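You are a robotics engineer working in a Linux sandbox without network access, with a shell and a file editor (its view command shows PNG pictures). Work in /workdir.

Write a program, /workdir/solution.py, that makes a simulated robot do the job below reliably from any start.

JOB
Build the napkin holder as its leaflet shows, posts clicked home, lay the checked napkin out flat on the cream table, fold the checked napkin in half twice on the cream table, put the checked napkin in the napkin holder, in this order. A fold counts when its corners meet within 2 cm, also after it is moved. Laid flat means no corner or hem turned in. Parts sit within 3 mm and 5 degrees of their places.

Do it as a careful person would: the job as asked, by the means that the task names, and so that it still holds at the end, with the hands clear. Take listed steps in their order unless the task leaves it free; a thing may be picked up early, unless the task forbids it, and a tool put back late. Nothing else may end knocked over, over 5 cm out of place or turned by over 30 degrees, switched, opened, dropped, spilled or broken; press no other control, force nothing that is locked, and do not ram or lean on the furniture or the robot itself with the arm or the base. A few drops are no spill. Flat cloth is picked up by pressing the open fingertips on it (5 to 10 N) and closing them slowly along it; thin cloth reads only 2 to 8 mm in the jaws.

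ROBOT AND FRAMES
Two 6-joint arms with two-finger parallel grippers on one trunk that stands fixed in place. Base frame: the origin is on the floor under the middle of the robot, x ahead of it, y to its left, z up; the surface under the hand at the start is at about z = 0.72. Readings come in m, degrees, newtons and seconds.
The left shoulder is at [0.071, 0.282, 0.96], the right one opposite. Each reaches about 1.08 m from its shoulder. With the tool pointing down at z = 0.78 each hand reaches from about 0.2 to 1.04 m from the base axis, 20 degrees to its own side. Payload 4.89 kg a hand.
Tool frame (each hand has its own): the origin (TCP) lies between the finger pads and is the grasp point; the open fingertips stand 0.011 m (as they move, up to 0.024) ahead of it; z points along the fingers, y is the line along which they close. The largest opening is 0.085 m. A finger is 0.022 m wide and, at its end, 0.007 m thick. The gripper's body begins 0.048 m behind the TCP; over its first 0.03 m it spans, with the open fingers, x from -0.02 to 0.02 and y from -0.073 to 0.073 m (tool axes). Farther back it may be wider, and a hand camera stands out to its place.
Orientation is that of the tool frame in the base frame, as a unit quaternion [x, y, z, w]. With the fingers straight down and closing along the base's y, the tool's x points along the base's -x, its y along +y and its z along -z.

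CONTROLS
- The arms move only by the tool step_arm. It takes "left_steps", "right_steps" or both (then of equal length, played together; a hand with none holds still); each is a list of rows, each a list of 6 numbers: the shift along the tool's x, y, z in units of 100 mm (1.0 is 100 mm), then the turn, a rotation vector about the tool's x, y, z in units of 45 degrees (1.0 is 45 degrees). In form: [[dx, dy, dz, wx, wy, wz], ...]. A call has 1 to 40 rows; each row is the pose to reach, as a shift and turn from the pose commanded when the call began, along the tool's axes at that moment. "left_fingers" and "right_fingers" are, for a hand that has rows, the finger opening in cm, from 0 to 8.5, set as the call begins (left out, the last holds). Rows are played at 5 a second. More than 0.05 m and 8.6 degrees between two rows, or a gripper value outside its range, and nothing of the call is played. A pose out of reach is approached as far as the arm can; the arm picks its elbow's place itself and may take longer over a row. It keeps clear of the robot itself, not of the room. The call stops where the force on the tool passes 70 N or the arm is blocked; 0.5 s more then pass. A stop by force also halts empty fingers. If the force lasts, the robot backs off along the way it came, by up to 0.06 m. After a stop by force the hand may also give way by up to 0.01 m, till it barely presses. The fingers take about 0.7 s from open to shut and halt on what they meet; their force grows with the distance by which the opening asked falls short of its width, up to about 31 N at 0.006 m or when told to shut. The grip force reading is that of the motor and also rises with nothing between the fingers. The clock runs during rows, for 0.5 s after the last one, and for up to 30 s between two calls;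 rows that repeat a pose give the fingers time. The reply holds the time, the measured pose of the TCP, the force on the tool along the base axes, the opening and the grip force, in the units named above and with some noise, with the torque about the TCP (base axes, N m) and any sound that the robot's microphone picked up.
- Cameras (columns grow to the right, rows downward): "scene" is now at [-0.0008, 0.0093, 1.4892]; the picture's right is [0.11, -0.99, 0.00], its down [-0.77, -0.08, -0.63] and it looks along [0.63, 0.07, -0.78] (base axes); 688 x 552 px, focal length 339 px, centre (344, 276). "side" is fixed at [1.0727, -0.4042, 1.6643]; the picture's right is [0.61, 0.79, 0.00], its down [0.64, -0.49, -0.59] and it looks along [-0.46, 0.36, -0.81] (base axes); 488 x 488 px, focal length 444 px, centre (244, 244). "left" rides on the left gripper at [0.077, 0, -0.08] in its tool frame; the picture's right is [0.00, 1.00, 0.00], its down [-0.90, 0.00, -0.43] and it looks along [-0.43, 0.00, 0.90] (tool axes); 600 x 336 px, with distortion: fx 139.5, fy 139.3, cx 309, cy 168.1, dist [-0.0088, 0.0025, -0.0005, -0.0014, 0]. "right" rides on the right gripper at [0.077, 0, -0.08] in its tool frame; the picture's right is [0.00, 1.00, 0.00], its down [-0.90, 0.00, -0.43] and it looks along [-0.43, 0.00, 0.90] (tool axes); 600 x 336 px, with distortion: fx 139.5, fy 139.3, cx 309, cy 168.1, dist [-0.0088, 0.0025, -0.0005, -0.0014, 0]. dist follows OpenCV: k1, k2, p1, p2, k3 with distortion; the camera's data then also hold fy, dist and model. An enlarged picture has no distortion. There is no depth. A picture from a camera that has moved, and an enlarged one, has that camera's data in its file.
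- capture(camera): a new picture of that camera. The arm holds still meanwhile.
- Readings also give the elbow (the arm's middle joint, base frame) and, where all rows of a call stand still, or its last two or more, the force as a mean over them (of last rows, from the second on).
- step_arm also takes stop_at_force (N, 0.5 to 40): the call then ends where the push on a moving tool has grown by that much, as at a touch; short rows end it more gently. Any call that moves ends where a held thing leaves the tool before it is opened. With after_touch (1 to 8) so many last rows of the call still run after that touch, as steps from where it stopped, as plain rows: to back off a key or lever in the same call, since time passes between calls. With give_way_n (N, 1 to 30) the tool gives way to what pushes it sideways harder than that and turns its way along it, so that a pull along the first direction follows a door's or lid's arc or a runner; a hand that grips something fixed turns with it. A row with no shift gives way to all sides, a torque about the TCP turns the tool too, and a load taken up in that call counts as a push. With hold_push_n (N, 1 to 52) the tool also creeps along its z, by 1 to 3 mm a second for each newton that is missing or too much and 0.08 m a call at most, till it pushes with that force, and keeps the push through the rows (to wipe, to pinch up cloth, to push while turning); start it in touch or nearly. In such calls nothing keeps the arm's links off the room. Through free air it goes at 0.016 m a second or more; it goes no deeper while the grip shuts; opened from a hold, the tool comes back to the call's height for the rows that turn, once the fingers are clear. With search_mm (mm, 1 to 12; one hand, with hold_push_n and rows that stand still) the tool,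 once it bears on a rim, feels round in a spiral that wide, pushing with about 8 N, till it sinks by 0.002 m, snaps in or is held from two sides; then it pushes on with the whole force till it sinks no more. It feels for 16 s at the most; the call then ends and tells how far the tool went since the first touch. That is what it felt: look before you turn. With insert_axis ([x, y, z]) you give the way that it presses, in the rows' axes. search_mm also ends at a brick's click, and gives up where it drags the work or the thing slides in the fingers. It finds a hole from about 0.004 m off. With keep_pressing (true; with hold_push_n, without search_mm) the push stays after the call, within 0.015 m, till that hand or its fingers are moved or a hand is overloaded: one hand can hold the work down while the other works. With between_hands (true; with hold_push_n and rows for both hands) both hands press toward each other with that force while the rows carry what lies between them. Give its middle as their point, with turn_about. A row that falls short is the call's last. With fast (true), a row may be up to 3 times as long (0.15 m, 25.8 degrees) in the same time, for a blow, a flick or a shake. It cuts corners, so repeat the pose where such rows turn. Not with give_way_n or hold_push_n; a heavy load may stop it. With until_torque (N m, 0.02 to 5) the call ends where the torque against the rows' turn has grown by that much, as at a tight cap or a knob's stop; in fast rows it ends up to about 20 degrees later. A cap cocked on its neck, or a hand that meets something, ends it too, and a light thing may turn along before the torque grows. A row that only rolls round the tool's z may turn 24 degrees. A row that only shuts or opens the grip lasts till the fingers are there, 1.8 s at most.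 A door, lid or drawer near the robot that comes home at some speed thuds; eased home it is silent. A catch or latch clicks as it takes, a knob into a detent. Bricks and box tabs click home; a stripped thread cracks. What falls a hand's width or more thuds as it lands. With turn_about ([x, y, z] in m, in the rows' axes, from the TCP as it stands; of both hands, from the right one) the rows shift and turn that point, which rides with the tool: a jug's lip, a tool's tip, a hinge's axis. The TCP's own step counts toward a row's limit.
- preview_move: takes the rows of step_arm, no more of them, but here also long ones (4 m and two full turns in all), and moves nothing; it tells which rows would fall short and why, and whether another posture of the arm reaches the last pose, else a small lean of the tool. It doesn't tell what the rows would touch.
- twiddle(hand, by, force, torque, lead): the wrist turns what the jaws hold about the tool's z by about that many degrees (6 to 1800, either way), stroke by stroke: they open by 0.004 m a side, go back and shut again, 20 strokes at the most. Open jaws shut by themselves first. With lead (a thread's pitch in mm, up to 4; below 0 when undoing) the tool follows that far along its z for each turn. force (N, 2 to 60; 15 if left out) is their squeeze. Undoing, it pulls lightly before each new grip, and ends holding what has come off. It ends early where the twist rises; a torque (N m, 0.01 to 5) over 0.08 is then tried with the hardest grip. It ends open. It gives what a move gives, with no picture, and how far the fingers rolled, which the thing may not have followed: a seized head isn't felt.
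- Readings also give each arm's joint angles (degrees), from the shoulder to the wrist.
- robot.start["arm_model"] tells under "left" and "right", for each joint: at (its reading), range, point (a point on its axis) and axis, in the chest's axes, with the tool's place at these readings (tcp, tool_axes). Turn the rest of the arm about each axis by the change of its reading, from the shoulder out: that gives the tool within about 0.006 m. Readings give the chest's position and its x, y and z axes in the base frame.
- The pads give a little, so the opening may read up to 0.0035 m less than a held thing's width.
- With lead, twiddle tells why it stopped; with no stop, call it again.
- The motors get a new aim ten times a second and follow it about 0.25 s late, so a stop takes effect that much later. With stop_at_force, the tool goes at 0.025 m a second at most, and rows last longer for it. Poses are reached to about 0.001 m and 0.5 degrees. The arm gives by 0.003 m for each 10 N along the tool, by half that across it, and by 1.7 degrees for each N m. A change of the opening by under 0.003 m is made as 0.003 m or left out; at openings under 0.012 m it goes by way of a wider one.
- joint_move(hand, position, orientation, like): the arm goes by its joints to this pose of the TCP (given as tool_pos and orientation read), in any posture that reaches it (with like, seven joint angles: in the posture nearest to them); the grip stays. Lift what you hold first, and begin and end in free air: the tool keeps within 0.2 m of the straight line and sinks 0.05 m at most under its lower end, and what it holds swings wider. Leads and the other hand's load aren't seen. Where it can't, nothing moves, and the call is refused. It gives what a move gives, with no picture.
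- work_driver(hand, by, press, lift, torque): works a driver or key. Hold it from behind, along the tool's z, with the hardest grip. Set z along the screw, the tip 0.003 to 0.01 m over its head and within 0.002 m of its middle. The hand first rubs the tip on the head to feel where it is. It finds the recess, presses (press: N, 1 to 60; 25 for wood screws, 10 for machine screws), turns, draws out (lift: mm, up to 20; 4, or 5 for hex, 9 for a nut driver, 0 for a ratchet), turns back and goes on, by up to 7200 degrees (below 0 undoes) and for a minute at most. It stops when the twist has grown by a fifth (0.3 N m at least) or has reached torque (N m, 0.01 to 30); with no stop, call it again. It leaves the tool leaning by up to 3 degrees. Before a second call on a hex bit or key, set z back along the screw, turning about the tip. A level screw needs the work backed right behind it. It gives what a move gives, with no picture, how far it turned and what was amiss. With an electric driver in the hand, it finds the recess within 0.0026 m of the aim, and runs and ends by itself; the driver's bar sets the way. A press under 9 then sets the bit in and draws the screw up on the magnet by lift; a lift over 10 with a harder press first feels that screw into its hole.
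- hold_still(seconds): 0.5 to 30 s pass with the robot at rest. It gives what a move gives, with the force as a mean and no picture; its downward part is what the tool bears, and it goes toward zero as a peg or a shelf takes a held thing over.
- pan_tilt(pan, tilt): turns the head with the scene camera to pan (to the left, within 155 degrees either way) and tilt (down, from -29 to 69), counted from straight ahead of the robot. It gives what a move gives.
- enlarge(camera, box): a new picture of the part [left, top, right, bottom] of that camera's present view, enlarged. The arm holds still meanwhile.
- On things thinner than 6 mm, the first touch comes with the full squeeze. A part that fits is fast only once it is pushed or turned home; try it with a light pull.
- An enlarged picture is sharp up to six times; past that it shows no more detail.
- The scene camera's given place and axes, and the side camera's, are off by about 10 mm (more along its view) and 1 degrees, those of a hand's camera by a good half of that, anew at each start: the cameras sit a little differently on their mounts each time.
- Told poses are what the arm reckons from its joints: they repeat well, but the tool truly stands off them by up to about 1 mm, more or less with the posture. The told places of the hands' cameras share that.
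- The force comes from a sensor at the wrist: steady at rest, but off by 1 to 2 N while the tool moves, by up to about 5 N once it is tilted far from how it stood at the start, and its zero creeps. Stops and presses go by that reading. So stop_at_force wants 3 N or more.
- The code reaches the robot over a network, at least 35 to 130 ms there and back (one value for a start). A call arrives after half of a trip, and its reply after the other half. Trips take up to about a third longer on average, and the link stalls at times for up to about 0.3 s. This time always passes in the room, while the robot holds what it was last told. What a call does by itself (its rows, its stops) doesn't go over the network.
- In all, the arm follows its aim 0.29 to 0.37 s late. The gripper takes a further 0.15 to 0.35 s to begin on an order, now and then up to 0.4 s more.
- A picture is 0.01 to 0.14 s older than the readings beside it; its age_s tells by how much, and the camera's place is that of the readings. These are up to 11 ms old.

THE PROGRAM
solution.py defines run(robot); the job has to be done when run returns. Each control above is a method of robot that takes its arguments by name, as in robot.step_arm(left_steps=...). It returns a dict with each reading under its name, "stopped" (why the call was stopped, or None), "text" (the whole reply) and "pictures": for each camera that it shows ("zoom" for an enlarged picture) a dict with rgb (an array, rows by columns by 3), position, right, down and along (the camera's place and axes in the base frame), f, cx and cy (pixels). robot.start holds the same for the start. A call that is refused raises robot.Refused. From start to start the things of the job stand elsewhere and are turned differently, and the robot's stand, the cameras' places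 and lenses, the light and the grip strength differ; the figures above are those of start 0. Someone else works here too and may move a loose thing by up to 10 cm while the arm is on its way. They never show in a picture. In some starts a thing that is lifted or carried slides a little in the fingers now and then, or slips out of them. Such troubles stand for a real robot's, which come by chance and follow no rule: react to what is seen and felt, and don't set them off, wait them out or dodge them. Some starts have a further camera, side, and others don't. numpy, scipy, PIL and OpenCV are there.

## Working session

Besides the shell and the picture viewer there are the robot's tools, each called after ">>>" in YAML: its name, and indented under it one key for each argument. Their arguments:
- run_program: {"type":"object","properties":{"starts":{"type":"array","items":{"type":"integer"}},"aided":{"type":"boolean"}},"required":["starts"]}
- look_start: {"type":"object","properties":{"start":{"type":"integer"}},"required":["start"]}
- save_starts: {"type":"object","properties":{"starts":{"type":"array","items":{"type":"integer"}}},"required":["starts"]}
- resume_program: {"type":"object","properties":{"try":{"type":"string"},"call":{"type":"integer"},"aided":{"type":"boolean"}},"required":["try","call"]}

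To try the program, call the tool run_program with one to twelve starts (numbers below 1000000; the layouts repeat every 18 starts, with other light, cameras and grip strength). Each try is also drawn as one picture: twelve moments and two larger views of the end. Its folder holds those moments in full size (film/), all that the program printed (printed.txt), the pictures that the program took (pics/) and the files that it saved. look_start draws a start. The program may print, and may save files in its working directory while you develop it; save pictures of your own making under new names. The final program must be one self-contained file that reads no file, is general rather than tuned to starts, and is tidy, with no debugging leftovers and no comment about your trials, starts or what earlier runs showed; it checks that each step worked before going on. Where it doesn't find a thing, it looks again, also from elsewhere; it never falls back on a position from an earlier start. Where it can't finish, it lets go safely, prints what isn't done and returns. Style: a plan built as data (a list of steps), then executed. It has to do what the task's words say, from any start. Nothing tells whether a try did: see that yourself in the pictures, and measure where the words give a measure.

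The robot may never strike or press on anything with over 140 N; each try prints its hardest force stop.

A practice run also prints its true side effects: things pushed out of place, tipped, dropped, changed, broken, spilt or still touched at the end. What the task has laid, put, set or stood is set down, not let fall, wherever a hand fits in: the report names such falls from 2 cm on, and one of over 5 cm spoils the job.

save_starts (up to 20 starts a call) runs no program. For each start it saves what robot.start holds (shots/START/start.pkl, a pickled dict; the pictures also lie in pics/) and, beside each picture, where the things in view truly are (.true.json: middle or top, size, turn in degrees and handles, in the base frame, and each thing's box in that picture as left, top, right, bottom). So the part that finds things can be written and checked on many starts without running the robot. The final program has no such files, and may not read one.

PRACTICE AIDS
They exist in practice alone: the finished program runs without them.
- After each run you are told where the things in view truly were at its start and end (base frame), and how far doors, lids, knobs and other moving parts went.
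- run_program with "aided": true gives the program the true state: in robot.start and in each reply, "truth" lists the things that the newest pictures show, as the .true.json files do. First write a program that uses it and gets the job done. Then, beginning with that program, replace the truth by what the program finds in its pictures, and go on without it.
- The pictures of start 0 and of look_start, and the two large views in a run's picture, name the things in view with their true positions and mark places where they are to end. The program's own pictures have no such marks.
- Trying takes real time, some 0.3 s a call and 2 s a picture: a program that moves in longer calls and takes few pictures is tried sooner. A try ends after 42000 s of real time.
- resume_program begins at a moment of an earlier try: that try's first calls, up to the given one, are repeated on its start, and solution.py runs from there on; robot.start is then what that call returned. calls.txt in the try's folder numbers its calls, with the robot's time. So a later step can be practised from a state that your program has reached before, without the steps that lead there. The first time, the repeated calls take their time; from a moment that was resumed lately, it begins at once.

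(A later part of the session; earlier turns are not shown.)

```bash
cd /workdir && cat src/cloth.py
```

```text
# ---------------------------------------------------------------- a place for the napkin

AHEAD, LEFT = vec(1, 0, 0), vec(0, 1, 0)
SIDES = {"left": 1, "right": -1}


def look_down(bench, middle, distance, half=None):
    """A picture from as straight above the place as either hand's camera can get."""
    options, blocks = [], bench.blocks()
    for hand, yaw, lean in itertools.product(HANDS, (0, 90, -90, 170, -170), range(0, 60, 10)):
        root = bench.rig.arms[hand].root
        axes = turn(direction(heading(middle - root) - 90), lean) @ facing(yaw)
        tool = bench.eyes[hand].aim(middle, distance, axes, 0.07)
        if bench.room(hand, tool, 0.085, blocks) > 0.02:
            options.append((lean + abs(yaw) / 40 + 3 * norm(middle - root), hand, tool))
    if not options:
        raise Trouble("no camera gets over that place")
    _, hand, tool = min(options, key=lambda option: option[0])
    bench.take_over(hand)
    bench.travel(hand, tool, fingers=0.085)
    return bench.eyes[hand].look(None if half is None else area(middle, half, 0))


def map_table(bench):
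    """A plan of the table, and which of its cells are bare or bear only the holder or the napkin."""
    plan = Plan(bench.holder[:3, 3], 0.9, 0.01)
    free = on_holder(bench, plan.grid(), 0.03)
    for y in (-0.35, 0, 0.4):
        view = look_down(bench, at_height(bench.holder[:3, 3] + LEFT * y, TABLE), 0.5)
        maps = colour_maps(view)
        free |= plan.draw(view, maps["table"]) > 0.5
        free |= ndimage.binary_dilation(plan.draw(view, maps["napkin"]) > 0.5, iterations=3)
        dbg(view, 'map')
    return plan, ndimage.binary_closing(free, iterations=2) & (inside(bench.table, plan.grid()) > 0)


def on_holder(bench, points, margin):
    return np.abs(apply(np.linalg.inv(bench.holder), points)[..., :2]).max(-1) < SLAB.half[0] + margin


def strain(bench, spot):
    """How awkward it is for the arms to work on a napkin that is spread out about the spot."""
    total = 0.0
    for hand, side in SIDES.items():
        near, far = (norm(at_height(spot + vec(x, side * SIDE / 2, 0) - bench.rig.arms[hand].root, 0))
                     for x in (-SIDE / 2, SIDE / 2))
        total += (max(0, far - 0.8) / 0.1) ** 2 + (max(0, 0.42 - near) / 0.07) ** 2
    return total + (max(0, 0.52 - spot[0]) / 0.06) ** 2 + (max(0, abs(spot[1]) - 0.12) / 0.1) ** 2


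def make_room(bench):
    """Choose a free spot for the napkin that both hands reach, and slide the holder to the right of it."""
    bench.heap = None
    check_holder(bench)
    plan, free = map_table(bench)
    places, holder = plan.grid(), bench.holder[:3, 3]
    behind = places[~free & (inside(bench.table, places) > 0.04) & (places[..., 0] > bench.back)]
    bench.back_end = behind[:, 1].max(initial=-2.0) + 0.03

    def clear(middle, half):
        low, high = (np.rint(plan.cells(middle + side * vec(*half, 0))).astype(int) for side in (-1, 1))
        return min(low) >= 0 and free[low[0]:high[0] + 1, low[1]:high[1] + 1].mean() > 0.995

    runs = [run for run in np.arange(0, 0.6, 0.01) if clear(holder - LEFT * (run + 0.15), (0.1, 0.03))]
    run = 0.01 * sum(np.isclose(runs, 0.01 * np.arange(len(runs))))
    spots = [spot for spot in places[free] if holder[1] - run < spot[1] - 0.36 and clear(spot, (0.17, 0.21))]
    if not spots:
        raise Trouble("there is no room on the table for the napkin")

    def cost(spot):
        shift = max(0, holder[1] - spot[1] + 0.41)
        return strain(bench, spot) + shift + 40 * max(0, shift - run) + 2 * (not clear(spot, (0.18, 0.24)))

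    bench.spot = min(spots, key=cost)
    shift = min(run, holder[1] - bench.spot[1] + 0.41)
    note('room', bench.spot, 'run', run, 'shift', shift, 'back', bench.back, bench.back_end, 'holder', holder)
    dbg_map(free)
    if shift > 0.02:
        pull_holder(bench, RIGHT_SLAT, -LEFT * shift)


def handy(bench, leeway):
    """The place, within the leeway of the spot, where something smaller than the whole napkin is best reached."""
    return bench.spot + AHEAD * np.clip(min(0.63, bench.back - 0.1) - bench.spot[0], -leeway, leeway)


def see_napkin(bench):
    """The napkin's outline on the table; where it is not all in view, the camera follows it or searches."""
    places = [bench.spot + LEFT * y for y in (0, 0.3, -0.3, -0.6)]
    middle, distance = bench.napkin if bench.napkin is not None else places[1], 0.46

    def allowed(points):
        hidden = (points[..., 0] > bench.back + 0.01) & (points[..., 1] < bench.back_end - 0.03)
        return (inside(bench.table, points) > -0.02) & ~on_holder(bench, points, 0.005) & ~hidden

    for _ in range(6):
        view = look_down(bench, middle, distance, 0.55 * distance)
        napkin, whole = trace(view, middle, allowed)
        dbg_cloth(bench, view, napkin, whole)
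        if whole and norm(napkin.middle - middle) < 0.12:
            bench.napkin = at_height(napkin.middle, TABLE)
            return napkin
        if napkin is None and not places:
            break
        middle = places.pop(0) if napkin is None else at_height(napkin.middle, TABLE)
        distance = min(distance + 0.04, 0.56)
    raise Trouble("the napkin does not show on the table")


# ---------------------------------------------------------------- hands on cloth

def touching(point, axes, opening=0.0):
    """The tool pose whose fingertips stand over the point, with their lowest edge at its height."""
    drop = 0.011 * abs(axes[2, 0]) + (opening / 2 + 0.007) * abs(axes[2, 1])
    return pose(point + UP * drop - axes[:, 2] * tip_reach(opening), axes)


def fingertips(bench, hand):
    return apply(bench.rig.tool(hand), UP * tip_reach(bench.rig.opening(hand)))


def reaching(bench, hand, point, axes, opening=0.0):
    """Like touching, with the tool swung out of these axes as little as the arm needs."""
    arm = bench.rig.arms[hand]
    pivot = direction(heading(point - arm.root) - 90)
    tools = [touching(point, turn(pivot, swing) @ axes, opening) for swing in (0, 10, -10, 20, -20, 30, 40, 50, 60)]
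    return next((tool for tool in tools if arm.margin(tool) > 9), max(tools, key=arm.margin))


def contacts(bench, hand, point, across, yaw, opening):
    """The poses, cheapest first with their cost, that put both fingertips on the table about the point, to close
    along `across`; `yaw` is the turn of the hand that is preferred."""
    found, arm, blocks = [], bench.rig.arms[hand], bench.blocks()[1:]
    for side, tilt in itertools.product((90, -90), (0, 15, -15, 28, -28, 40, -40)):
        axes = facing(heading(across) + side, tilt)
        tool = touching(at_height(point - axes[:, 0] * 0.011 * np.sign(tilt), TABLE), axes, opening)
        if min(bench.room(hand, shifted(tool, shift), 0.06, blocks) for shift in (across * 0.03, -across * 0.03, UP * 0.1)) > 0:
            found.append((abs(tilt) / 20 + (abs(arm.yaw(tool) - yaw) / 100) ** 2 + max(0, 12 - arm.margin(tool)) / 8, tool))
    return sorted(found, key=lambda contact: contact[0])


def apart(bench, tools):
    """The least distance between the two hands and arms in these poses."""
    balls = []
    for hand, tool in tools.items():
        own, joints = hand_balls(0.06), bench.rig.arms[hand].solve(tool)[1]
        links = np.linspace(joints[:-1], joints[1:], 5).reshape(-1, 3)
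        balls.append(np.r_[np.c_[apply(tool, own[:, :3]), own[:, 3]], np.c_[links, np.full(len(links), 0.065)]])
    first, second = balls[0][:, None], balls[1]
    return (np.linalg.norm((first - second)[..., :3], axis=2) - (first + second)[..., 3]).min()


def both_contacts(bench, points, acrosses, opening):
    """The cheapest pair of contacts for the two hands, with their cameras outside, as (cost, tools)."""
    turned = heading(points[0] - points[1]) - 90
    options = [contacts(bench, hand, point, across, turned - 90 * SIDES[hand], opening)[:4]
               for hand, point, across in zip(HANDS, points, acrosses)]
    for left, right in sorted(itertools.product(*options), key=lambda pair: pair[0][0] + pair[1][0]):
        tools = dict(zip(HANDS, (left[1], right[1])))
        if all(apart(bench, {hand: shifted(tools[hand], -across * drag) for hand, across in zip(HANDS, acrosses)}) > 0.012
               for drag in (0, opening / 2)):
            return left[0] + right[0], tools
    return np.inf, None


def hover(bench, tools, opening):
    """Bring one hand or both to 0.1 m over these poses."""
    rig = bench.rig
    if len(tools) == 1:
        bench.take_over(*tools)
    else:
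        across = unit(at_height((tools["left"] - tools["right"])[:3, 3], 0))
        for hand in sorted(HANDS, key=lambda hand: abs(rig.place(hand)[1])):
            waiting = apply(tools[hand], UP * TIP) + across * 0.08 * SIDES[hand] + UP * 0.14
            bench.travel(hand, reaching(bench, hand, waiting, tools[hand][:3, :3]), fingers=opening)
    for hand, tool in tools.items():
        bench.travel(hand, shifted(tool, UP * 0.1), fingers=opening)


def check_unmoved(bench, hand, napkin):
    """Make sure, from close by, that the napkin still lies as it was seen."""
    view, rim = bench.eyes[hand].look(napkin.rim), napkin.rim[::5]
    rim = rim[np.linalg.norm(rim - fingertips(bench, hand), axis=1) < 0.22]
    inward = np.array([unit(napkin.middle - point) for point in rim])
    within, beyond = blueness(view, rim + inward * 0.016), blueness(view, rim - inward * 0.016)
    wrong = np.sum(within < 0.1) + np.sum(beyond > 0.35)
    note('unmoved', wrong, np.isfinite(within).sum())
    if wrong > 0.2 * np.isfinite(within).sum():
        raise Trouble("the napkin is no longer where it was")


def press_on(bench, tools):
    """Lower the fingertips from above these poses till they press on the cloth."""
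    rig = bench.rig
    rig.follow({hand: [shifted(tool, UP * 0.025)] for hand, tool in tools.items()}, speed=0.12)
    rig.follow({hand: [shifted(tool, UP * 0.002)] for hand, tool in tools.items()}, speed=0.025, stop_at_force=6)
    rig.stay(list(tools), 4, hold_push_n=6)


def holding(bench, hand):
    return 0.0007 < bench.rig.opening(hand) < 0.02


def pinch(bench, tools, drags):
    """Pinch the cloth up; while it shuts, each hand moves by its drag."""
    rig = bench.rig
    press_on(bench, tools)
    longest = max(norm(drag) for drag in drags.values())
    rig.follow({hand: [shifted(rig.tool(hand), drags[hand])] for hand in tools}, speed=max(longest / 4, 0.001),
               rest=1, fingers=0, hold_push_n=6)
    note('pinch', [rig.opening(hand) for hand in tools])
    if not all(holding(bench, hand) for hand in tools):
        release(bench, list(tools), 0.06, UP * 0.012, UP * 0.1)
        raise Trouble("the fingers did not catch the cloth")


def release(bench, hands, opening, *shifts):
    """Open the fingers and draw them off the cloth."""
    rig = bench.rig
    rig.stay(hands, 5, fingers=opening)
    rig.follow({hand: [shifted(rig.tool(hand), shift) for shift in shifts] for hand in hands}, speed=0.1)


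def carry(bench, stops, speed):
    """Move the cloth through the stops, each a tool pose by hand."""
    reply = bench.rig.follow({hand: [stop[hand] for stop in stops] for hand in stops[0]}, speed=speed)
    if reply["stopped"] or not all(holding(bench, hand) for hand in stops[0]):
        raise Trouble("the cloth has slipped from the fingers")
    if any(norm(bench.rig.place(hand) - tool[:3, 3]) > 0.012 for hand, tool in stops[-1].items()):
        raise Trouble("the hands did not get there with the cloth")


def leaning(way, degrees):
    """The turn that swings the fingertips back against that way."""
    return turn(direction(heading(way) + 90), degrees)


def abreast(bench, middle, half, bearing, axes, opening=0.0):
    """Poses for hands that hold the cloth at `half` from the middle, on a line of that bearing; `axes` is by hand."""
    flare = (len(axes) - 1) * max(0, 0.095 - half) * 330
    return {hand: reaching(bench, hand, middle + direction(bearing) * half * SIDES[hand],
                           leaning(direction(bearing), flare * SIDES[hand]) @ axes[hand], opening) for hand in axes}


def held_line(bench, hands):
    """The middle, on the table, of what the hands hold, half their distance and the bearing of the line between."""
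    first, last = (at_height(fingertips(bench, hand), TABLE) for hand in (hands[0], hands[-1]))
    return (first + last) / 2, norm(first - last) / 2, heading(first - last)


def put_cloth_down(bench):
    """Lay whatever cloth the hands still hold on the free spot, and let go."""
    rig = bench.rig
    hands = [hand for hand in HANDS if holding(bench, hand)]
    if not hands:
        return
    for hand in set(HANDS) - set(hands):
        rig.nudge(hand, UP * 0.08)
        bench.park(hand)
    middle, half, bearing = held_line(bench, hands)
    axes, height = {hand: facing(rig.arms[hand].yaw(rig.tool(hand))) for hand in hands}, 0.42
    stops = [abreast(bench, place, half, bearing, axes, 0.06) for place in
             (middle + UP * height, bench.spot + vec(-0.12, 0, height), bench.spot + vec(0.08, 0, 0.025))]
    for stop in stops:
        rig.follow({hand: [stop[hand]] for hand in hands}, speed=0.15)
    release(bench, hands, 0.06, UP * 0.12)
    bench.napkin, bench.trail, bench.folds = bench.spot, -AHEAD, 0


# ---------------------------------------------------------------- laying the napkin out flat

BITE = 0.055


def bites(bench, napkin, inset):
    """Where the fingers could pinch a tip of the outline, as (merit, tip, middle of the fingers, way out)."""
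    found = []
    for (tip, out, sharpness), skew in itertools.product(napkin.tips(), (0, 30, -30)):
        point = tip - out * inset
        out = turn(UP, skew) @ out
        point = point - out * BITE / 2
        while inside(bench.table, point + out * BITE / 2) < 0.012 and norm(point - tip) < 0.1:
            point = point - out * 0.005
        if napkin.depth(point - out * (BITE / 2 + 0.005))[0] > 0.004:
            trailing = 0 if bench.trail is None else ramp((tip - napkin.middle) @ bench.trail, -0.1, 0.2)
            found.append((sharpness + trailing + 2 * norm(tip - napkin.middle) - abs(skew) / 150, tip, point, out))
    return sorted(found, key=lambda bite: -bite[0])


def best_pair(bench, napkin, choices):
    """The two bites that most look like the ends of one hem, as (merit, tools, ways out)."""
    pairs, best, hemness = [], (-np.inf, None, None), {}
    for left, right in itertools.permutations(choices[:18], 2):
        chord, key = left[1] - right[1], (*left[1], *right[1])
        if abs(heading(chord) - 90) < 70 and 0.13 < norm(chord) < SIDE + 0.025:
            hemness[key] = hemness.get(key) or napkin.hemness(left[1], right[1])
            pairs.append((left[0] + right[0] + 1.5 * hemness[key] + 3 * norm(chord), left, right))
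    for merit, left, right in sorted(pairs, key=lambda pair: -pair[0]):
        if merit > best[0]:
            cost, tools = both_contacts(bench, (left[2], right[2]), (left[3], right[3]), BITE)
            best = max(best, (merit - 0.15 * cost, tools, dict(zip(HANDS, (left[3], right[3])))), key=lambda b: b[0])
    return best


def spread_with_one_hand(bench, choices):
    """Hang the napkin from one tip, which untangles it, and draw it out across the table."""
    options = [(0.3 * cost - merit, hand, tool, out) for merit, _, point, out in choices[:3] for hand in HANDS
               for cost, tool in contacts(bench, hand, point, out, 0, BITE)[:1]]
    if not options:
        raise Trouble("no hand reaches the napkin")
    _, hand, tool, out = min(options, key=lambda option: option[0])
    dbg_plan('one', {hand: tool})
    hover(bench, {hand: tool}, BITE)
    pinch(bench, {hand: tool}, {hand: -out * BITE / 2})
    way, start = -LEFT * SIDES[hand], held_line(bench, [hand])[0]
    middle = handy(bench, 0.04)
    axes = facing(bench.rig.arms[hand].yaw(tool))
    carry(bench, [{hand: reaching(bench, hand, start + UP * z, axes)} for z in (0.15, 0.3, 0.46)], 0.15)
    carry(bench, [{hand: reaching(bench, hand, middle + way * s + UP * z, facing(0), 0.06)}
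                  for s, z in ((-0.23, 0.46), (-0.23, 0.39), (0.16, 0.04), (0.2, 0.018))], 0.15)
    release(bench, [hand], 0.06, UP * 0.12)
    bench.napkin, bench.trail = middle, -way


def spread_with_both_hands(bench, tools, outs):
    """Hang the napkin taut between the hands and draw it onto the table, away from the robot."""
    rig, spot = bench.rig, bench.spot
    dbg_plan('two', tools)
    hover(bench, tools, BITE)
    pinch(bench, tools, {hand: -outs[hand] * BITE / 2 for hand in HANDS})
    start, half, bearing = held_line(bench, HANDS)
    yaws = {hand: rig.arms[hand].yaw(tools[hand]) for hand in HANDS}
    end = spot + AHEAD * 0.105
    hang = vec(max(end[0] - 0.4, 0.22), end[1], TABLE)
    above = vec(max(hang[0], spot[0] - 0.1), end[1], TABLE)

    def lifted(share, z):
        axes = {hand: facing(yaw + share * (-90 * SIDES[hand] - yaw)) for hand, yaw in yaws.items()}
        return abreast(bench, start + share * (above - start) + UP * z, half, bearing + share * (90 - bearing), axes)

    carry(bench, [lifted(0, 0.06), lifted(0.3, 0.2), lifted(0.65, 0.33), lifted(1, 0.41)], 0.15)
    rig.follow({hand: [shifted(rig.tool(hand), LEFT * side * max(0.17 - half, 0.01))] for hand, side in SIDES.items()},
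               speed=0.025, stop_at_force=3)
    half = max(half, held_line(bench, HANDS)[1] - 0.004)
    note('span', round(2 * half, 3))
    way = ((0, 0.41, 90), (0, 0.32, 90), (0.25, 0.25, 85), (0.5, 0.175, 75), (0.7, 0.115, 65), (0.9, 0.05, 55), (1, 0.008, 45))
    carry(bench, [abreast(bench, hang + share * (end - hang) + UP * z, half, 90,
                          {hand: facing(-yaw * side) for hand, side in SIDES.items()}, 0.06 * share) for share, z, yaw in way], 0.15)
    release(bench, HANDS, 0.06, UP * 0.12)
    bench.napkin, bench.trail = spot, -AHEAD


def spread(bench, napkin, first):
    """Take the napkin up by its tips and lay it out anew; it takes deeper bites where the fingers miss."""
    choices = bites(bench, napkin, 0.02 if first else 0.013)
    _, tools, outs = (0, None, None) if first else best_pair(bench, napkin, choices)
    if tools is None:
        spread_with_one_hand(bench, choices)
    else:
        spread_with_both_hands(bench, tools, outs)


def sweep(bench, napkin, gap, point, out):
    """Smooth the cloth out to the point: one fingertip holds it down while the other strokes outward."""
    rig, narrow, wide = bench.rig, 0.014, 0.084
    point = point + (napkin.corners.mean(0) - point - out * (out @ (napkin.corners.mean(0) - point))) * 0.06
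    farthest = np.clip(2 * gap + 0.012, 0.068, 0.17)
    for back in np.linspace(farthest, 0.068, 1 + int(np.ceil((farthest - 0.075) / 0.05))):
        start = point - out * (back - narrow / 2)
        options = [(cost + 2 * (rig.place(hand)[2] > TABLE + 0.2), hand, tool) for hand in HANDS
                   for cost, tool in contacts(bench, hand, start + out * 0.02, out, rig.arms[hand].yaw(rig.tool(hand)), narrow)[:1]]
        if not options:
            return
        _, hand, tool = min(options, key=lambda option: option[0])
        tool = shifted(tool, -out * 0.02)
        dbg_plan('sweep', {hand: tool})
        bench.take_over(hand)
        bench.travel(hand, shifted(tool, UP * 0.06), fingers=narrow)
        press_on(bench, {hand: tool})
        rig.nudge(hand, out * (wide - narrow) / 2, speed=0.015, fingers=wide, hold_push_n=6)
        rig.nudge(hand, UP * 0.06, speed=0.12)


def smooth(bench, napkin):
    """Sweep out what is turned in on top, for as long as that helps; the corners are always swept."""
    swept = False
    for _ in range(4):
        if not napkin.roughly_square or napkin.flat and swept:
            break
        gaps, chosen = napkin.gaps(), []
        for gap in sorted(gaps, key=lambda gap: -gap[0]):
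            if gap[0] > 0.009 and all(norm(gap[1] - other[1]) > 0.1 for other in chosen):
                chosen.append(gap)
        if not swept:
            chosen += [gap for gap in gaps[:4] if all(norm(gap[1] - other[1]) > 0.02 for other in chosen)]
        for gap in sorted(chosen, key=lambda gap: gap[1][1] < napkin.middle[1]):
            sweep(bench, napkin, *gap)
        before, napkin, swept = napkin, see_napkin(bench), True
        if napkin.share < before.share + 0.004 and not before.flat:
            break
    return napkin


def lay_flat(bench):
    """Spread and smooth the napkin, round by round, till its whole square shows."""
    bench.folds, napkin = 0, see_napkin(bench)
    for _ in range(12):
        napkin = smooth(bench, napkin)
        if napkin.flat and inside(bench.table, napkin.rim).min() > 0 and fold_line(bench, napkin) is not None:
            return
        try:
            spread(bench, napkin, bench.trail is None)
        except Trouble as trouble:
            note('TROUBLE', trouble)
            put_cloth_down(bench)
        napkin = see_napkin(bench)
    raise Trouble("the napkin does not come flat")


# ---------------------------------------------------------------- folding it and putting it away

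FOLD_BITE = 0.06


def fold_line(bench, napkin):
    """Poses for the two hands near the ends of the napkin's middle line, or None."""
    corners = napkin.corners
    k = int(np.argmax((corners + np.roll(corners, -1, 0))[:, 1]))
    hems = [(corners[(k + i) % 4], corners[(k + i + 1) % 4]) for i in (0, 2)]
    ends = [(first + second) / 2 for first, second in hems]
    inward = unit(ends[1] - ends[0]) * 0.03
    return both_contacts(bench, (ends[0] + inward, ends[1] - inward), [unit(b - a) for a, b in hems], FOLD_BITE)[1]


def fold(bench, napkin, tools, middle, way):
    """Pinch up the napkin's middle line, so that its halves hang together, and lay it down that way about `middle`."""
    rig, hands = bench.rig, list(tools)
    dbg_plan('fold', tools)
    hover(bench, tools, FOLD_BITE)
    check_unmoved(bench, hands[0], napkin)
    pinch(bench, tools, {hand: np.zeros(3) for hand in hands})
    bench.folds = -1
    start, half, bearing = held_line(bench, hands)
    yaws = {hand: rig.arms[hand].yaw(tools[hand]) for hand in hands}
    carry(bench, [abreast(bench, start + UP * 0.19, half, bearing, {hand: facing(yaw) for hand, yaw in yaws.items()})], 0.12)
    axes = {hand: facing(yaw + wrap(heading(way) + 90 - yaw, 180)) for hand, yaw in yaws.items()}
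    carry(bench, [abreast(bench, middle + way * s + UP * z, half, 90, {hand: leaning(way, lean) @ axes[hand] for hand in hands})
                  for s, z, lean in ((-0.11, 0.19, 0), (-0.11, 0.16, 0), (-0.09, 0.125, 0), (0.02, 0.028, 20), (0.05, 0.008, 35))], 0.1)
    release(bench, hands, 0.02, way * 0.035 + UP * 0.02, way * 0.05 + UP * 0.1)
    bench.napkin, bench.trail = middle, -way


def fold_once(bench):
    napkin = see_napkin(bench)
    tools = fold_line(bench, napkin) if napkin.flat else None
    if tools is None:
        bench.folds = -1
        raise Trouble("the napkin no longer lies flat within reach")
    fold(bench, napkin, tools, handy(bench, 0.06) + AHEAD * 0.02, -AHEAD)
    if not see_napkin(bench).measures(SIDE, SIDE / 2):
        raise Trouble("the halves do not meet")
    bench.folds = 1


def fold_again(bench):
    napkin = see_napkin(bench)
    middle, long, _ = napkin.box()
    options = contacts(bench, "right", middle, unit(long), 0, FOLD_BITE) if napkin.measures(SIDE, SIDE / 2) else []
    if not options:
        bench.folds = -1
        raise Trouble("the napkin no longer lies folded within reach")
    fold(bench, napkin, {"right": options[0][1]}, handy(bench, 0.06), -LEFT)
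    if not see_napkin(bench).measures(SIDE / 2, SIDE / 2):
        raise Trouble("the quarters do not meet")
    bench.folds = 2


def scoop(bench, napkin):
    """Take the folded napkin by its last fold, with one finger slid underneath so that all layers are held."""
    rig, opening = bench.rig, 0.04
    middle, *sides = napkin.box()
    side = max(sides, key=lambda side: abs(side[1]))
    out = -unit(side) * np.sign(side[1])
    edge = napkin.rim[np.argmin(np.linalg.norm(napkin.rim - middle - out * norm(side) / 2, axis=1))]
    axes = leaning(out, 48) @ facing(heading(out) + 90)
    low = axes[:, 1] * -np.sign(axes[2, 1])

    def lower_finger(outside, height):
        point = at_height(edge + out * outside, TABLE + height)
        return pose(point - low * (opening / 2 + 0.007) - axes[:, 2] * tip_reach(opening), axes)

    if bench.room("right", lower_finger(0.03, 0.002), opening, bench.blocks()[1:]) < 0:
        bench.folds = -1
        raise Trouble("the hand can't get under the napkin's fold")
    hover(bench, {"right": lower_finger(0.03, 0)}, opening)
    check_unmoved(bench, "right", napkin)
    rig.move("right", lower_finger(0.03, 0.008), speed=0.1)
    rig.nudge("right", -UP * 0.015, speed=0.02, stop_at_force=3)
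    height = rig.place("right")[2] - lower_finger(0, 0)[2, 3] + 0.001
    rig.move("right", lower_finger(-0.014, height), speed=0.03)
    rig.stay("right", 4, fingers=0)
    note('scoop', round(height * 1000, 1), rig.opening("right"))
    if not holding(bench, "right"):
        release(bench, ["right"], opening, out * 0.04 + UP * 0.01, out * 0.04 + UP * 0.1)
        raise Trouble("the fingers did not catch the fold")
    return out


def see_into_holder(bench):
    """The outline of the napkin in the holder, or None."""
    view = look_down(bench, bench.holder[:3, 3], 0.36, 0.17)
    napkin, _ = trace(view, bench.holder[:3, 3], lambda points: on_holder(bench, points, 0.08), PLATE_TOP + 0.008)
    dbg_cloth(bench, view, napkin, True)
    return napkin


def put_away(bench):
    """Carry the folded napkin over to the holder and lay it in."""
    check_holder(bench, "right")
    napkin = see_napkin(bench)
    if not napkin.measures(SIDE / 2, SIDE / 2):
        bench.folds = -1
        raise Trouble("the napkin no longer lies folded")
    out = scoop(bench, napkin)
    bench.folds = -1

    def stops(origin, way, steps):
        return [{"right": reaching(bench, "right", origin + way * s + UP * z, leaning(way, lean) @ facing(heading(way) + 90))}
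                for s, z, lean in steps]

    carry(bench, stops(held_line(bench, ["right"])[0], out, ((-0.03, 0.06, 35), (-0.11, 0.19, 0), (-0.11, 0.25, 0))), 0.1)
    way = -bench.holder[:3, 1]
    carry(bench, stops(bench.holder[:3, 3], way, ((-0.075, 0.24, 0), (-0.075, 0.155, 0), (-0.06, 0.125, 0),
                                                  (0.04, 0.04, 15), (0.063, 0.018, 22))), 0.1)
    release(bench, ["right"], 0.02, way * 0.018 + UP * 0.045, way * 0.018 + UP * 0.12)
    napkin = see_into_holder(bench)
    if napkin is None or not on_holder(bench, napkin.rim, -0.018).all():
        raise Trouble("the napkin does not lie in the holder")
```

```bash
cd /workdir && cat src/outline.py src/bench.py src/main.py
```

```text
# ---------------------------------------------------------------- the napkin's outline

SIDE, CHECK = 0.331, 0.083
Mark = collections.namedtuple("Mark", "place out corner")


class Outline:
    """The napkin as it lies, seen from above: `mask` and `stripes` are maps on the plan."""

    def __init__(self, plan, mask, stripes):
        contours, _ = cv2.findContours(mask.astype(np.uint8), cv2.RETR_EXTERNAL, cv2.CHAIN_APPROX_NONE)
        rim = ndimage.gaussian_filter1d(plan.places(max(contours, key=len)[:, 0, ::-1]), 1.0, axis=0, mode="wrap")
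        along = np.cumsum(np.linalg.norm(rim - np.roll(rim, 1, 0), axis=1))
        self.rim = np.column_stack([np.interp(np.arange(along[0], along[-1], 0.002), along, v) for v in rim.T])
        self.plan, self.mask, self.stripes = plan, mask, stripes & mask
        self.middle = plan.places(np.argwhere(mask).mean(0))
        self.share = mask.sum() * plan.cell ** 2 / SIDE ** 2
        self.depths = (ndimage.distance_transform_edt(mask) - ndimage.distance_transform_edt(~mask)) * plan.cell

    def depth(self, points):
        """How far the points lie inside the outline."""
        return ndimage.map_coordinates(self.depths, self.plan.cells(np.atleast_2d(points)).T, order=1, mode="nearest")

    def tips(self):
        """The outline's sharp points, as (place, way out, sharpness from 0 to 1)."""
        before, after = (np.roll(self.rim, shift, 0) - self.rim for shift in (18, -18))
        angles = np.abs(wrap(np.degrees(np.arctan2(before[:, 1], before[:, 0]) - np.arctan2(after[:, 1], after[:, 0]))))
        sharp = (angles == ndimage.minimum_filter1d(angles, 21, mode="wrap")) & (angles < 150)
        sharp &= self.depth(self.rim + (before + after) / 2) > 0
        return [(self.rim[k], -unit(unit(before[k]) + unit(after[k])), float(ramp(angles[k], 150, 100)))
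                for k in np.flatnonzero(sharp)]

    def crossings(self):
        """Where two stripes cross, each with the four ways in which the stripes lead off, in turn."""
        stripes, angles = cv2.GaussianBlur(self.stripes.astype(np.float32), (0, 0), 0.8), np.arange(0, 180, 6)
        runs = []
        for angle in angles:
            kernel = np.zeros((27, 27), np.float32)
            np.add.at(kernel, tuple(np.rint(13 + np.outer(direction(angle)[:2], np.linspace(-13, 13, 53))).astype(int)), 1 / 53)
            runs.append(cv2.filter2D(stripes, -1, kernel))
        pairs = list(itertools.product(range(15), range(11, 20)))
        both = functools.reduce(np.maximum, (np.minimum(runs[k], runs[(k + j) % 30]) for k, j in pairs))
        found = []
        for cell in np.argwhere((both > 0.6) & (both == ndimage.maximum_filter(both, 15))):
            here = ndimage.gaussian_filter1d([run[tuple(cell)] for run in runs], 1, mode="wrap")
            k, j = max(pairs, key=lambda pair: here[pair[0]] * here[sum(pair) % 30])
            found.append((self.plan.places(cell), [direction(6 * k + 6 * j * (n % 2) + 180 * (n // 2)) for n in range(4)]))
        return found

    def hem_point(self, crossing, way):
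        """The end of the stripe that leads off that way, if it meets the rim one check farther on, as at a hem."""
        steps = np.arange(0, CHECK + 0.014, 0.002)
        rays = [crossing + np.outer(steps, turn(UP, skew) @ way) for skew in range(-12, 13, 3)]
        shown = [self.stripes[tuple(np.rint(self.plan.cells(ray[5:33])).astype(int).T)].mean() for ray in rays]
        ray = rays[int(np.argmax(ndimage.gaussian_filter1d(shown, 1)))]
        outside = np.flatnonzero(self.depth(ray) < 0)
        return ray[outside[0]] if max(shown) > 0.7 and len(outside) and steps[outside[0]] > CHECK - 0.012 else None

    def marks(self):
        """The true corners and the points of true hems that lie on the rim."""
        found = []
        for crossing, ways in self.crossings():
            ends = [self.hem_point(crossing, way) for way in ways]
            for end, following in zip(ends, ends[1:] + ends[:1]):
                if end is not None:
                    found.append(Mark(end, unit(end - crossing), False))
                    if following is not None:
                        found.append(Mark(end + following - crossing, unit(end + following - 2 * crossing), True))
        return found

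    def band(self, angle):
        """The middle of the napkin along that heading if its hems ran across it, and how well the stripes agree."""
        normal = direction(angle)
        rim = (self.rim - self.middle) @ normal
        stripes = (self.plan.places(np.argwhere(self.stripes)) - self.middle) @ normal
        spare = (SIDE - np.ptp(rim)) / 2
        middles = (rim.max() + rim.min()) / 2 + np.linspace(-1, 1, 41) * max(spare, 0)

        def near(values, line):
            return np.exp(-((values - middles[:, None] - line) / 0.005) ** 2).sum(1)

        scores = sum(near(stripes, k * CHECK) for k in (-1, 0, 1)) + sum(near(rim, k * SIDE / 2) for k in (-1, 1))
        return scores.max() * ramp(spare, -0.02, -0.003), angle, middles[scores.argmax()]

    def corners(self):
        """Where the four corners would be, in turn, if nothing were turned in."""
        first = max(self.band(angle) for angle in np.arange(0, 180, 1.5))
        first = max(self.band(first[1] + angle) for angle in np.arange(-1, 1.1, 0.5))
        second = max(self.band(first[1] + 90 + angle) for angle in np.arange(-8, 8.1, 0.5))
        normals = np.array([direction(first[1]), direction(second[1]), UP])
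        return np.array([self.middle + np.linalg.solve(normals, (first[2] + a * SIDE / 2, second[2] + b * SIDE / 2, 0))
                         for a, b in ((1, 1), (-1, 1), (-1, -1), (1, -1))])

    def gaps(self):
        """Points along the hems' proper places, corners first, as (distance from the cloth, point, way out)."""
        centre, found = self.corners.mean(0), []
        for share, (corner, following) in itertools.product(np.arange(8) / 8, zip(self.corners, np.roll(self.corners, -1, 0))):
            point = corner + share * (following - corner)
            out = unit((corner + following) / 2 - centre) if share else unit(corner - centre)
            nearest = self.rim[np.linalg.norm(self.rim - point, axis=1).argmin()]
            found.append((-self.depth(point)[0], point, unit(out * 0.008 + point - nearest)))
        return found

    @property
    def roughly_square(self):
        return self.share > 0.72 and inside(self.corners, self.rim).min() > -0.022

    @property
    def flat(self):
        return self.share > 0.95 and max(gap for gap, _, _ in self.gaps()) < 0.012

    def box(self):
        """The middle of the smallest rectangle around the outline and its two sides as vectors, the longer first."""
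        corners = self.plan.places(cv2.boxPoints(cv2.minAreaRect(self.plan.cells(self.rim).astype(np.float32))))
        return corners.mean(0), *sorted((corners[1] - corners[0], corners[2] - corners[1]), key=norm, reverse=True)

    def measures(self, length, width):
        """Is it a rectangle of about that size?"""
        _, long, short = self.box()
        return (-0.022 < norm(long) - length < 0.02 and -0.022 < norm(short) - width < 0.02
                and self.share * SIDE ** 2 > 0.85 * norm(long) * norm(short))


def blueness(view, points):
    """How much bluer than the table the points look; NaN where they are out of the picture or behind the fingers."""
    red, _, blue = untinted(view)
    rays = (points - view.place) @ view.fingers[0][1][:3, :3]
    return np.where(-rays[..., 0] < 0.65 * rays[..., 2], view.sample(view.project(points), blue - red), np.nan)


def trace(view, middle, allowed, height=TABLE):
    """The napkin's outline, or None, and whether all of it shows. `allowed` tells at which points it may lie."""
    plan = Plan(middle, 0.45, 0.002, height + 0.003)
    places = plan.grid()
    blue = blueness(view, places)
    shown = np.isfinite(blue)
    blue = np.where(shown & allowed(places), blue, 0)
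    core = ndimage.binary_opening(blue > 0.42, iterations=2)
    labels, count = ndimage.label(ndimage.binary_dilation(core, iterations=5))
    if not count:
        return None, False
    near = labels == 1 + ndimage.sum(core, labels, range(1, count + 1)).argmax()
    mask = ndimage.binary_fill_holes(ndimage.binary_closing(near & (blue > 0.15), iterations=2))
    mask = ndimage.binary_opening(mask)
    if mask.sum() * plan.cell ** 2 < 0.004:
        return None, False
    red = plan.draw(view, view.logs[..., 0])
    stripes = cv2.morphologyEx(np.nan_to_num(red), cv2.MORPH_TOPHAT, np.ones((7, 7))) > 0.25
    return Outline(plan, mask, stripes), bool(ndimage.binary_erosion(shown, iterations=3)[mask].all())


# ---------------------------------------------------------------- the work place and the ways through it

def block(middle, half, axes=None):
    return pose(middle, axes), np.asarray(half, float)


def block_of(shape, frame):
    return frame @ pose(shape.middle), shape.half


def room_around(balls, blocks):
    """The least distance between balls, rows of (middle, radius), and blocks."""
    frames, halves = np.array([b[0] for b in blocks]), np.array([b[1] for b in blocks])
    beyond = np.abs((balls[:, :3] - frames[:, None, :3, 3]) @ frames[:, :3, :3]) - halves[:, None]
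    return float((np.linalg.norm(np.maximum(beyond, 0), axis=2) + np.minimum(beyond.max(2), 0) - balls[:, 3]).min())


@functools.cache
def hand_balls(opening):
    """Balls that fill the hand and its camera; the larger ones are oversized to keep them farther off."""
    tip, y = tip_reach(opening), opening / 2
    half = [(x, y + 0.0035, tip - z, 0.0035) for x in (-0.008, 0, 0.008) for z in (0.003, 0.011)]
    half += [(x, y + 0.007, tip - z, 0.007) for x in (-0.004, 0.004) for z in (0.021, 0.033)]
    half += [(0, y + 0.016, tip - 0.052, 0.016), (0, 0.045 + opening / 8, -0.064, 0.024), (0, 0.015, -0.068, 0.024)]
    middle = [(0, 0, -0.105, 0.048), (0, 0, -0.15, 0.052), (0, 0, -0.2, 0.055), (0.083, 0, -0.09, 0.027)]
    return np.array(half + [(x, -y, z, r) for x, y, z, r in half] + middle)


class Part:
    def __init__(self, shape, frame):
        self.shape, self.frame = shape, frame

    @property
    def place(self):
        return self.frame[:3, 3]


class Load:
    """A part in a hand: `frame` is its frame in the tool's, `origin` where it was taken from."""

    def __init__(self, part, hand, grip, frame):
        self.shape, self.origin, self.hand, self.grip, self.frame = part.shape, part.frame, hand, grip, frame

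    def tool(self, frame):
        """The tool pose that puts the part in that frame."""
        return frame @ np.linalg.inv(self.frame)


class Bench:
    """What is known of the table and the things on it; moves the hands past them."""

    def __init__(self, robot):
        self.rig = Rig(robot)
        self.eyes = {hand: Eye(self.rig, hand) for hand in HANDS}
        self.holder = self.table = self.heap = self.load = None
        self.back, self.back_end = 2.0, 2.0
        self.spot = self.napkin = None
        self.folds, self.trail = 0, None
        self.fitted, self.loose, self.clicked = {}, [], set()

    def things(self, skip=None):
        """The plate and the parts, as (shape, frame)."""
        if self.holder is None:
            return []
        return ([(PLATE, self.holder)] + [(shape, self.holder @ SEATS[seat]) for seat, shape in self.fitted.items()]
                + [(part.shape, part.frame) for part in self.loose if part is not skip])

    def blocks(self, skip=None):
        """All that the hands have to miss: table, trunk, whatever stands behind the work, and the things."""
        lean = turn((0, 1, 0), 30)
        blocks = [block((1, 0, TABLE - 1), (2, 2, 1)), block((-0.2, 0, 0.5), (0.3, 0.5, 0.58)),
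                  block(vec(self.back, self.back_end - 2, TABLE) + lean[:, 0], (1, 2, 0.33), lean)]
        blocks += [block_of(SLAB if shape is PLATE else shape, frame) for shape, frame in self.things(skip)]
        if self.holder is not None:
            blocks += [(self.holder @ pose(peg), vec(0.004, 0.004, 0.009)) for peg in PEGS]
        return blocks + ([] if self.heap is None else [self.heap])

    def room(self, hand, tool, opening, blocks, loaded=False):
        """The least distance of hand and wrist from the blocks; below 0 also where the arm can't take the pose."""
        arm = self.rig.arms[hand]
        if arm.margin(tool) < 4:
            return -1.0
        balls = hand_balls(round(opening, 3)).copy()
        if loaded and self.load is not None and self.load.hand == hand:
            balls = np.r_[balls, np.c_[apply(self.load.frame, self.load.shape.corners), np.full(8, 0.005)]]
        balls[:, :3] = apply(tool, balls[:, :3])
        other_arm = block(arm.root * (1, -1, 1) + (0.09, 0, 0.24), (0.13, 0.14, 0.35))
        return room_around(np.r_[balls, np.c_[arm.solve(tool)[1][2:], np.full(3, 0.075)]], blocks + [other_arm])

    def passable(self, hand, stops, blocks):
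        for begin, end in zip(stops, stops[1:]):
            between, angle = self.rig.arms[hand].line(begin, end)
            count = 2 + int(max(norm(end[:3, 3] - begin[:3, 3]) / 0.04, angle / 8))
            if min(self.room(hand, between(k / count), 0.06, blocks, True) for k in range(1, count)) < 0:
                return False
        return True

    def travel(self, hand, goal, fingers=None, speed=0.24):
        """Up, across and down to the goal, by the lowest way that is free."""
        here, blocks, root = self.rig.tool(hand), self.blocks(), self.rig.arms[hand].root
        for height, drawn_in in itertools.product((0.83, 0.92, 1.05), (False, True)):
            stops = [shifted(frame, UP * max(0, height - frame[2, 3])) for frame in (here, goal)]
            if drawn_in:
                out = heading(stops[0][:3, 3] + stops[1][:3, 3] - 2 * root)
                yaw = sum(self.rig.arms[hand].yaw(frame) for frame in stops) / 2
                stops.insert(1, pose(at_height(root + direction(out) * 0.5, height + 0.05), facing(yaw)))
            if self.passable(hand, stops, blocks):
                break
        else:
            raise Trouble(f"no free way for the {hand} hand")
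        stops = [b for a, b in zip([here] + stops, stops + [goal]) if not np.allclose(a, b)]
        reply = self.rig.move(hand, *stops or [goal], fingers=fingers, speed=speed)
        if reply["stopped"] or norm(self.rig.place(hand) - goal[:3, 3]) > 0.01:
            raise Trouble(f"the {hand} hand did not get there: {reply['stopped']}")

    def park(self, hand):
        side = 1 if hand == "left" else -1
        spot = vec(0.33, side * 0.75, 1.08)
        if norm(self.rig.place(hand) - spot) > 0.05:
            self.travel(hand, pose(spot, facing(side * 20)))

    def take_over(self, hand):
        """Get the other arm out of this one's way."""
        self.park(HANDS[hand == "left"])

    def viewpoint(self, hand, target, distance, yaw=0.0):
        """A pose from which the hand's camera sees the target from as straight above as the arm allows."""
        out, blocks = heading(target - self.rig.arms[hand].root), self.blocks()
        for lean in (-10, 0, 10, 20, 30, 40, 50):
            tool = self.eyes[hand].aim(target, distance, turn(direction(out - 90), lean) @ facing(yaw))
            if self.room(hand, tool, 0.085, blocks) > 0.02:
                return tool
        return None

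    def view(self, hand, points, distance, yaw=0.0):
        """Go and look at the points from above."""
        tool = self.viewpoint(hand, np.mean(points, axis=0), distance, yaw)
        if tool is None:
            raise Trouble(f"the {hand} hand's camera can't get there")
        self.take_over(hand)
        self.travel(hand, tool, fingers=0.085)
        return self.eyes[hand].look(points)

    def nearer_hand(self, place):
        return min(HANDS, key=lambda hand: abs(norm(at_height(place - self.rig.arms[hand].root, 0)) - 0.5))

    def supports(self, middle, half, cell):
        """Points of a grid about `middle` on the table or on the plate."""
        places = Plan(middle, half, cell).grid().reshape(-1, 3)
        places = places[inside(self.table, places) > -0.01]
        on_plate = np.abs(apply(np.linalg.inv(self.holder), places)[:, :2]).max(1) < SLAB.half[0]
        places[on_plate, 2] = self.holder[2, 3]
        return places


def area(middle, half, height=0.05):
    """The corners of a box that stands on the table."""
    return at_height(middle, TABLE + height / 2) + SIGNS * (half, half, height / 2)


# ---------------------------------------------------------------- grips and regrips

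SEATS = {("post", k): pose(PEGS[k] + UP * POST.half[2]) for k in range(4)}
SEATS |= {("slat", k): pose((PEGS[k] + PEGS[(k + 1) % 4]) / 2 + UP * 0.028, turn(UP, 90 * k)) for k in range(4)}
LEFT_SLAT, NEAR_SLAT, RIGHT_SLAT, FAR_SLAT = (("slat", k) for k in range(4))
SYMMETRIES = {POST: [pose((0, 0, 0), turn(UP, 90 * k)) for k in range(4)],
              SLAT: [np.diag([a, b, a * b, 1.0]) for a in (1, -1) for b in (1, -1)]}


class Grip:
    """A tool pose in a part's frame, as deep as the fingertips can go and stay within the part's outline."""

    def __init__(self, shape, closing, angle, shift=0.0, spare=0.003):
        y = np.eye(3)[closing]
        z = turn(y, angle) @ np.eye(3)[3 - closing]
        x, point = np.cross(y, z), vec(shift, 0, 0)
        ahead = np.abs(z) > 0.1
        depth = ((shape.half - spare - point * np.sign(z) - 0.011 * np.abs(x))[ahead] / np.abs(z[ahead])).min()
        self.frame = pose(point + z * (min(depth, 0.018) - TIP), np.column_stack([x, y, z]))
        self.width, self.centred = 2 * shape.half[closing], shift == 0
        self.cost = 12 * abs(shift) + 40 * (spare - 0.003)
        ends = apply(np.linalg.inv(self.frame), shape.corners) - (0.077, 0, -0.08)
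        self.cost += 0.6 * (np.degrees(np.arctan2(ends[:, 0], ends[:, 2])).max() > 21)


GRIPS = {POST: [Grip(POST, 1, quarter + angle) for quarter in (0, 90, 180, 270) for angle in (0, 20, 33, 45, 57, 70)],
         SLAT: [Grip(SLAT, 1, angle, shift, spare) for angle in (-40, -20, 0, 20, 40)
                for shift in (0, -0.03, 0.03, -0.06, 0.06) for spare in (0.006, 0.016)]}
PLAY = 0.011


def backed(tool, shape):
    """Where a hand waits and looks before it goes to that pose."""
    return shifted(tool, UP * (0.04 if shape is POST else 0.06) - tool[:3, 2] * 0.05)


def holds(bench, shape, frame, blocks, hands=HANDS):
    """The ways to hold a part that rests in that frame: (hand, grip) -> (cost, tool pose)."""
    found = {}
    for symmetry, grip in itertools.product(SYMMETRIES[shape], GRIPS[shape]):
        tool = frame @ symmetry @ grip.frame
        if abs(tool[2, 1]) > 0.3 or tool[2, 2] > -0.5:
            continue
        for hand in hands:
            arm, opening = bench.rig.arms[hand], grip.width + PLAY
            margin = arm.margin(shifted(tool, UP * 0.1))
            if margin < 6 or bench.room(hand, tool, opening, blocks) < 0.001 or arm.margin(backed(tool, shape)) < 6:
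                continue
            cost = (grip.cost + 1 + tool[2, 2] + max(0, 25 - margin) / 25 + 0.3 * (hand == "left")
                    + max(0, 0.012 - bench.room(hand, tool, opening, blocks[1:])) * 80)
            if cost < found.get((hand, grip), (np.inf,))[0]:
                found[hand, grip] = cost, tool
    return found


def best_leg(first, second):
    """The cheapest way to hold a part at both ends of a carry, as (cost, hand, grip, pick pose, put pose)."""
    legs = [(1 + first[key][0] + second[key][0], *key, first[key][1], second[key][1]) for key in first if key in second]
    return min(legs, key=lambda leg: leg[0], default=(np.inf,) + (None,) * 4)


def rests(bench, part, blocks):
    """Free frames in which the part could be put down for a new grip."""
    reach = norm(part.shape.half) + 0.03
    free = [place for place in bench.supports(bench.holder[:3, 3], 0.5, 0.05)
            if inside(bench.table, place) > reach and room_around(np.r_[place + UP * (reach + 0.002), reach][None], blocks) > 0
            and room_around(np.r_[place + UP * 0.013, reach][None], blocks[1:3] + blocks[4:]) > 0
            and abs(np.abs(apply(np.linalg.inv(bench.holder), place)[:2]).max() - SLAB.half[0]) > reach]
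    spots = []
    for place in sorted(free, key=lambda place: norm(place - part.place) + norm(place - bench.holder[:3, 3])):
        if len(spots) < 5 and all(norm(place - spot) > 0.12 for spot in spots):
            spots.append(place)
    kinds = [(np.eye(3), yaw) for yaw in range(0, 90 if part.shape is POST else 180, 30)]
    kinds += [(LYING, yaw) for yaw in range(0, 360, 30) if part.shape is POST]
    return [resting(part.shape, turn(UP, yaw) @ axes, spot) for spot in spots for axes, yaw in kinds]


def route(bench, part, goal):
    """The cheapest way to get the part to the goal, with up to two regrips: its cost, its first leg and
    whether that leg ends at the goal."""
    blocks = bench.blocks(skip=part)
    start, end = holds(bench, part.shape, part.frame, blocks), holds(bench, part.shape, goal, blocks)
    direct = best_leg(start, end)
    options = [(direct[0], direct, True)]
    if start and end and direct[0] > 4:
        stops = [holds(bench, part.shape, frame, blocks) for frame in rests(bench, part, blocks)]
        lasts = [best_leg(stop, end)[0] for stop in stops]
        for stop, last in zip(stops, lasts):
            first = best_leg(start, stop)
            if first[0] < np.inf:
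                last = min([last] + [best_leg(stop, other)[0] + more for other, more in zip(stops, lasts) if more < last])
                options.append((first[0] + last, first, False))
    return min(options, key=lambda option: option[0])


# ---------------------------------------------------------------- the plan

Step = collections.namedtuple("Step", "name action arguments recovery attempts")


def recover_part(bench):
    sort_out_parts(bench)


def recover_napkin(bench):
    """Put the cloth down; tells the step to go back to if its folds are lost."""
    put_cloth_down(bench)
    return LAY_FLAT if bench.folds < 0 else None


def clear_hands(bench):
    for hand in HANDS:
        bench.park(hand)


LAY_FLAT = Step("lay the napkin out flat", lay_flat, (), recover_napkin, 2)
PLAN = [
    Step("find the base and its parts", get_bearings, (), None, 3),
    Step("click the far left post home", fit_part, (("post", 0),), recover_part, 5),
    Step("click the far right post home", fit_part, (("post", 3),), recover_part, 5),
    Step("click the near left post home", fit_part, (("post", 1),), recover_part, 5),
    Step("click the near right post home", fit_part, (("post", 2),), recover_part, 5),
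    Step("slide the left slat in", fit_part, (LEFT_SLAT,), recover_part, 5),
    Step("slide the right slat in", fit_part, (RIGHT_SLAT,), recover_part, 5),
    Step("slide the near slat in", fit_part, (NEAR_SLAT,), recover_part, 5),
    Step("slide the far slat in", fit_part, (FAR_SLAT,), recover_part, 5),
    Step("make room for the napkin", make_room, (), None, 3),
    LAY_FLAT,
    Step("fold the napkin in half", fold_once, (), recover_napkin, 5),
    Step("fold the napkin in half again", fold_again, (), recover_napkin, 5),
    Step("put the napkin in the holder", put_away, (), recover_napkin, 4),
    Step("take the hands away", clear_hands, (), None, 2),
]


def run(robot):
    bench, failures, index, recovery = Bench(robot), collections.Counter(), 0, None
    while index < len(PLAN):
        step = PLAN[index]
        try:
            earlier, recovery = recovery and recovery(bench), None
            if earlier:
                index = PLAN.index(earlier)
                continue
            note('STEP', step.name, round(time.time() - T0))
            step.action(bench, *step.arguments)
            index += 1
        except (Trouble, robot.Refused) as trouble:
            print(f"{step.name}: {trouble}")
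            note('TROUBLE', trouble)
            failures[index] += 1
            recovery = step.recovery
            if failures[index] >= step.attempts:
                print("Not done:", "; ".join(step.name for step in PLAN[index:]))
                return
    print("Done.", round(time.time() - T0))
```

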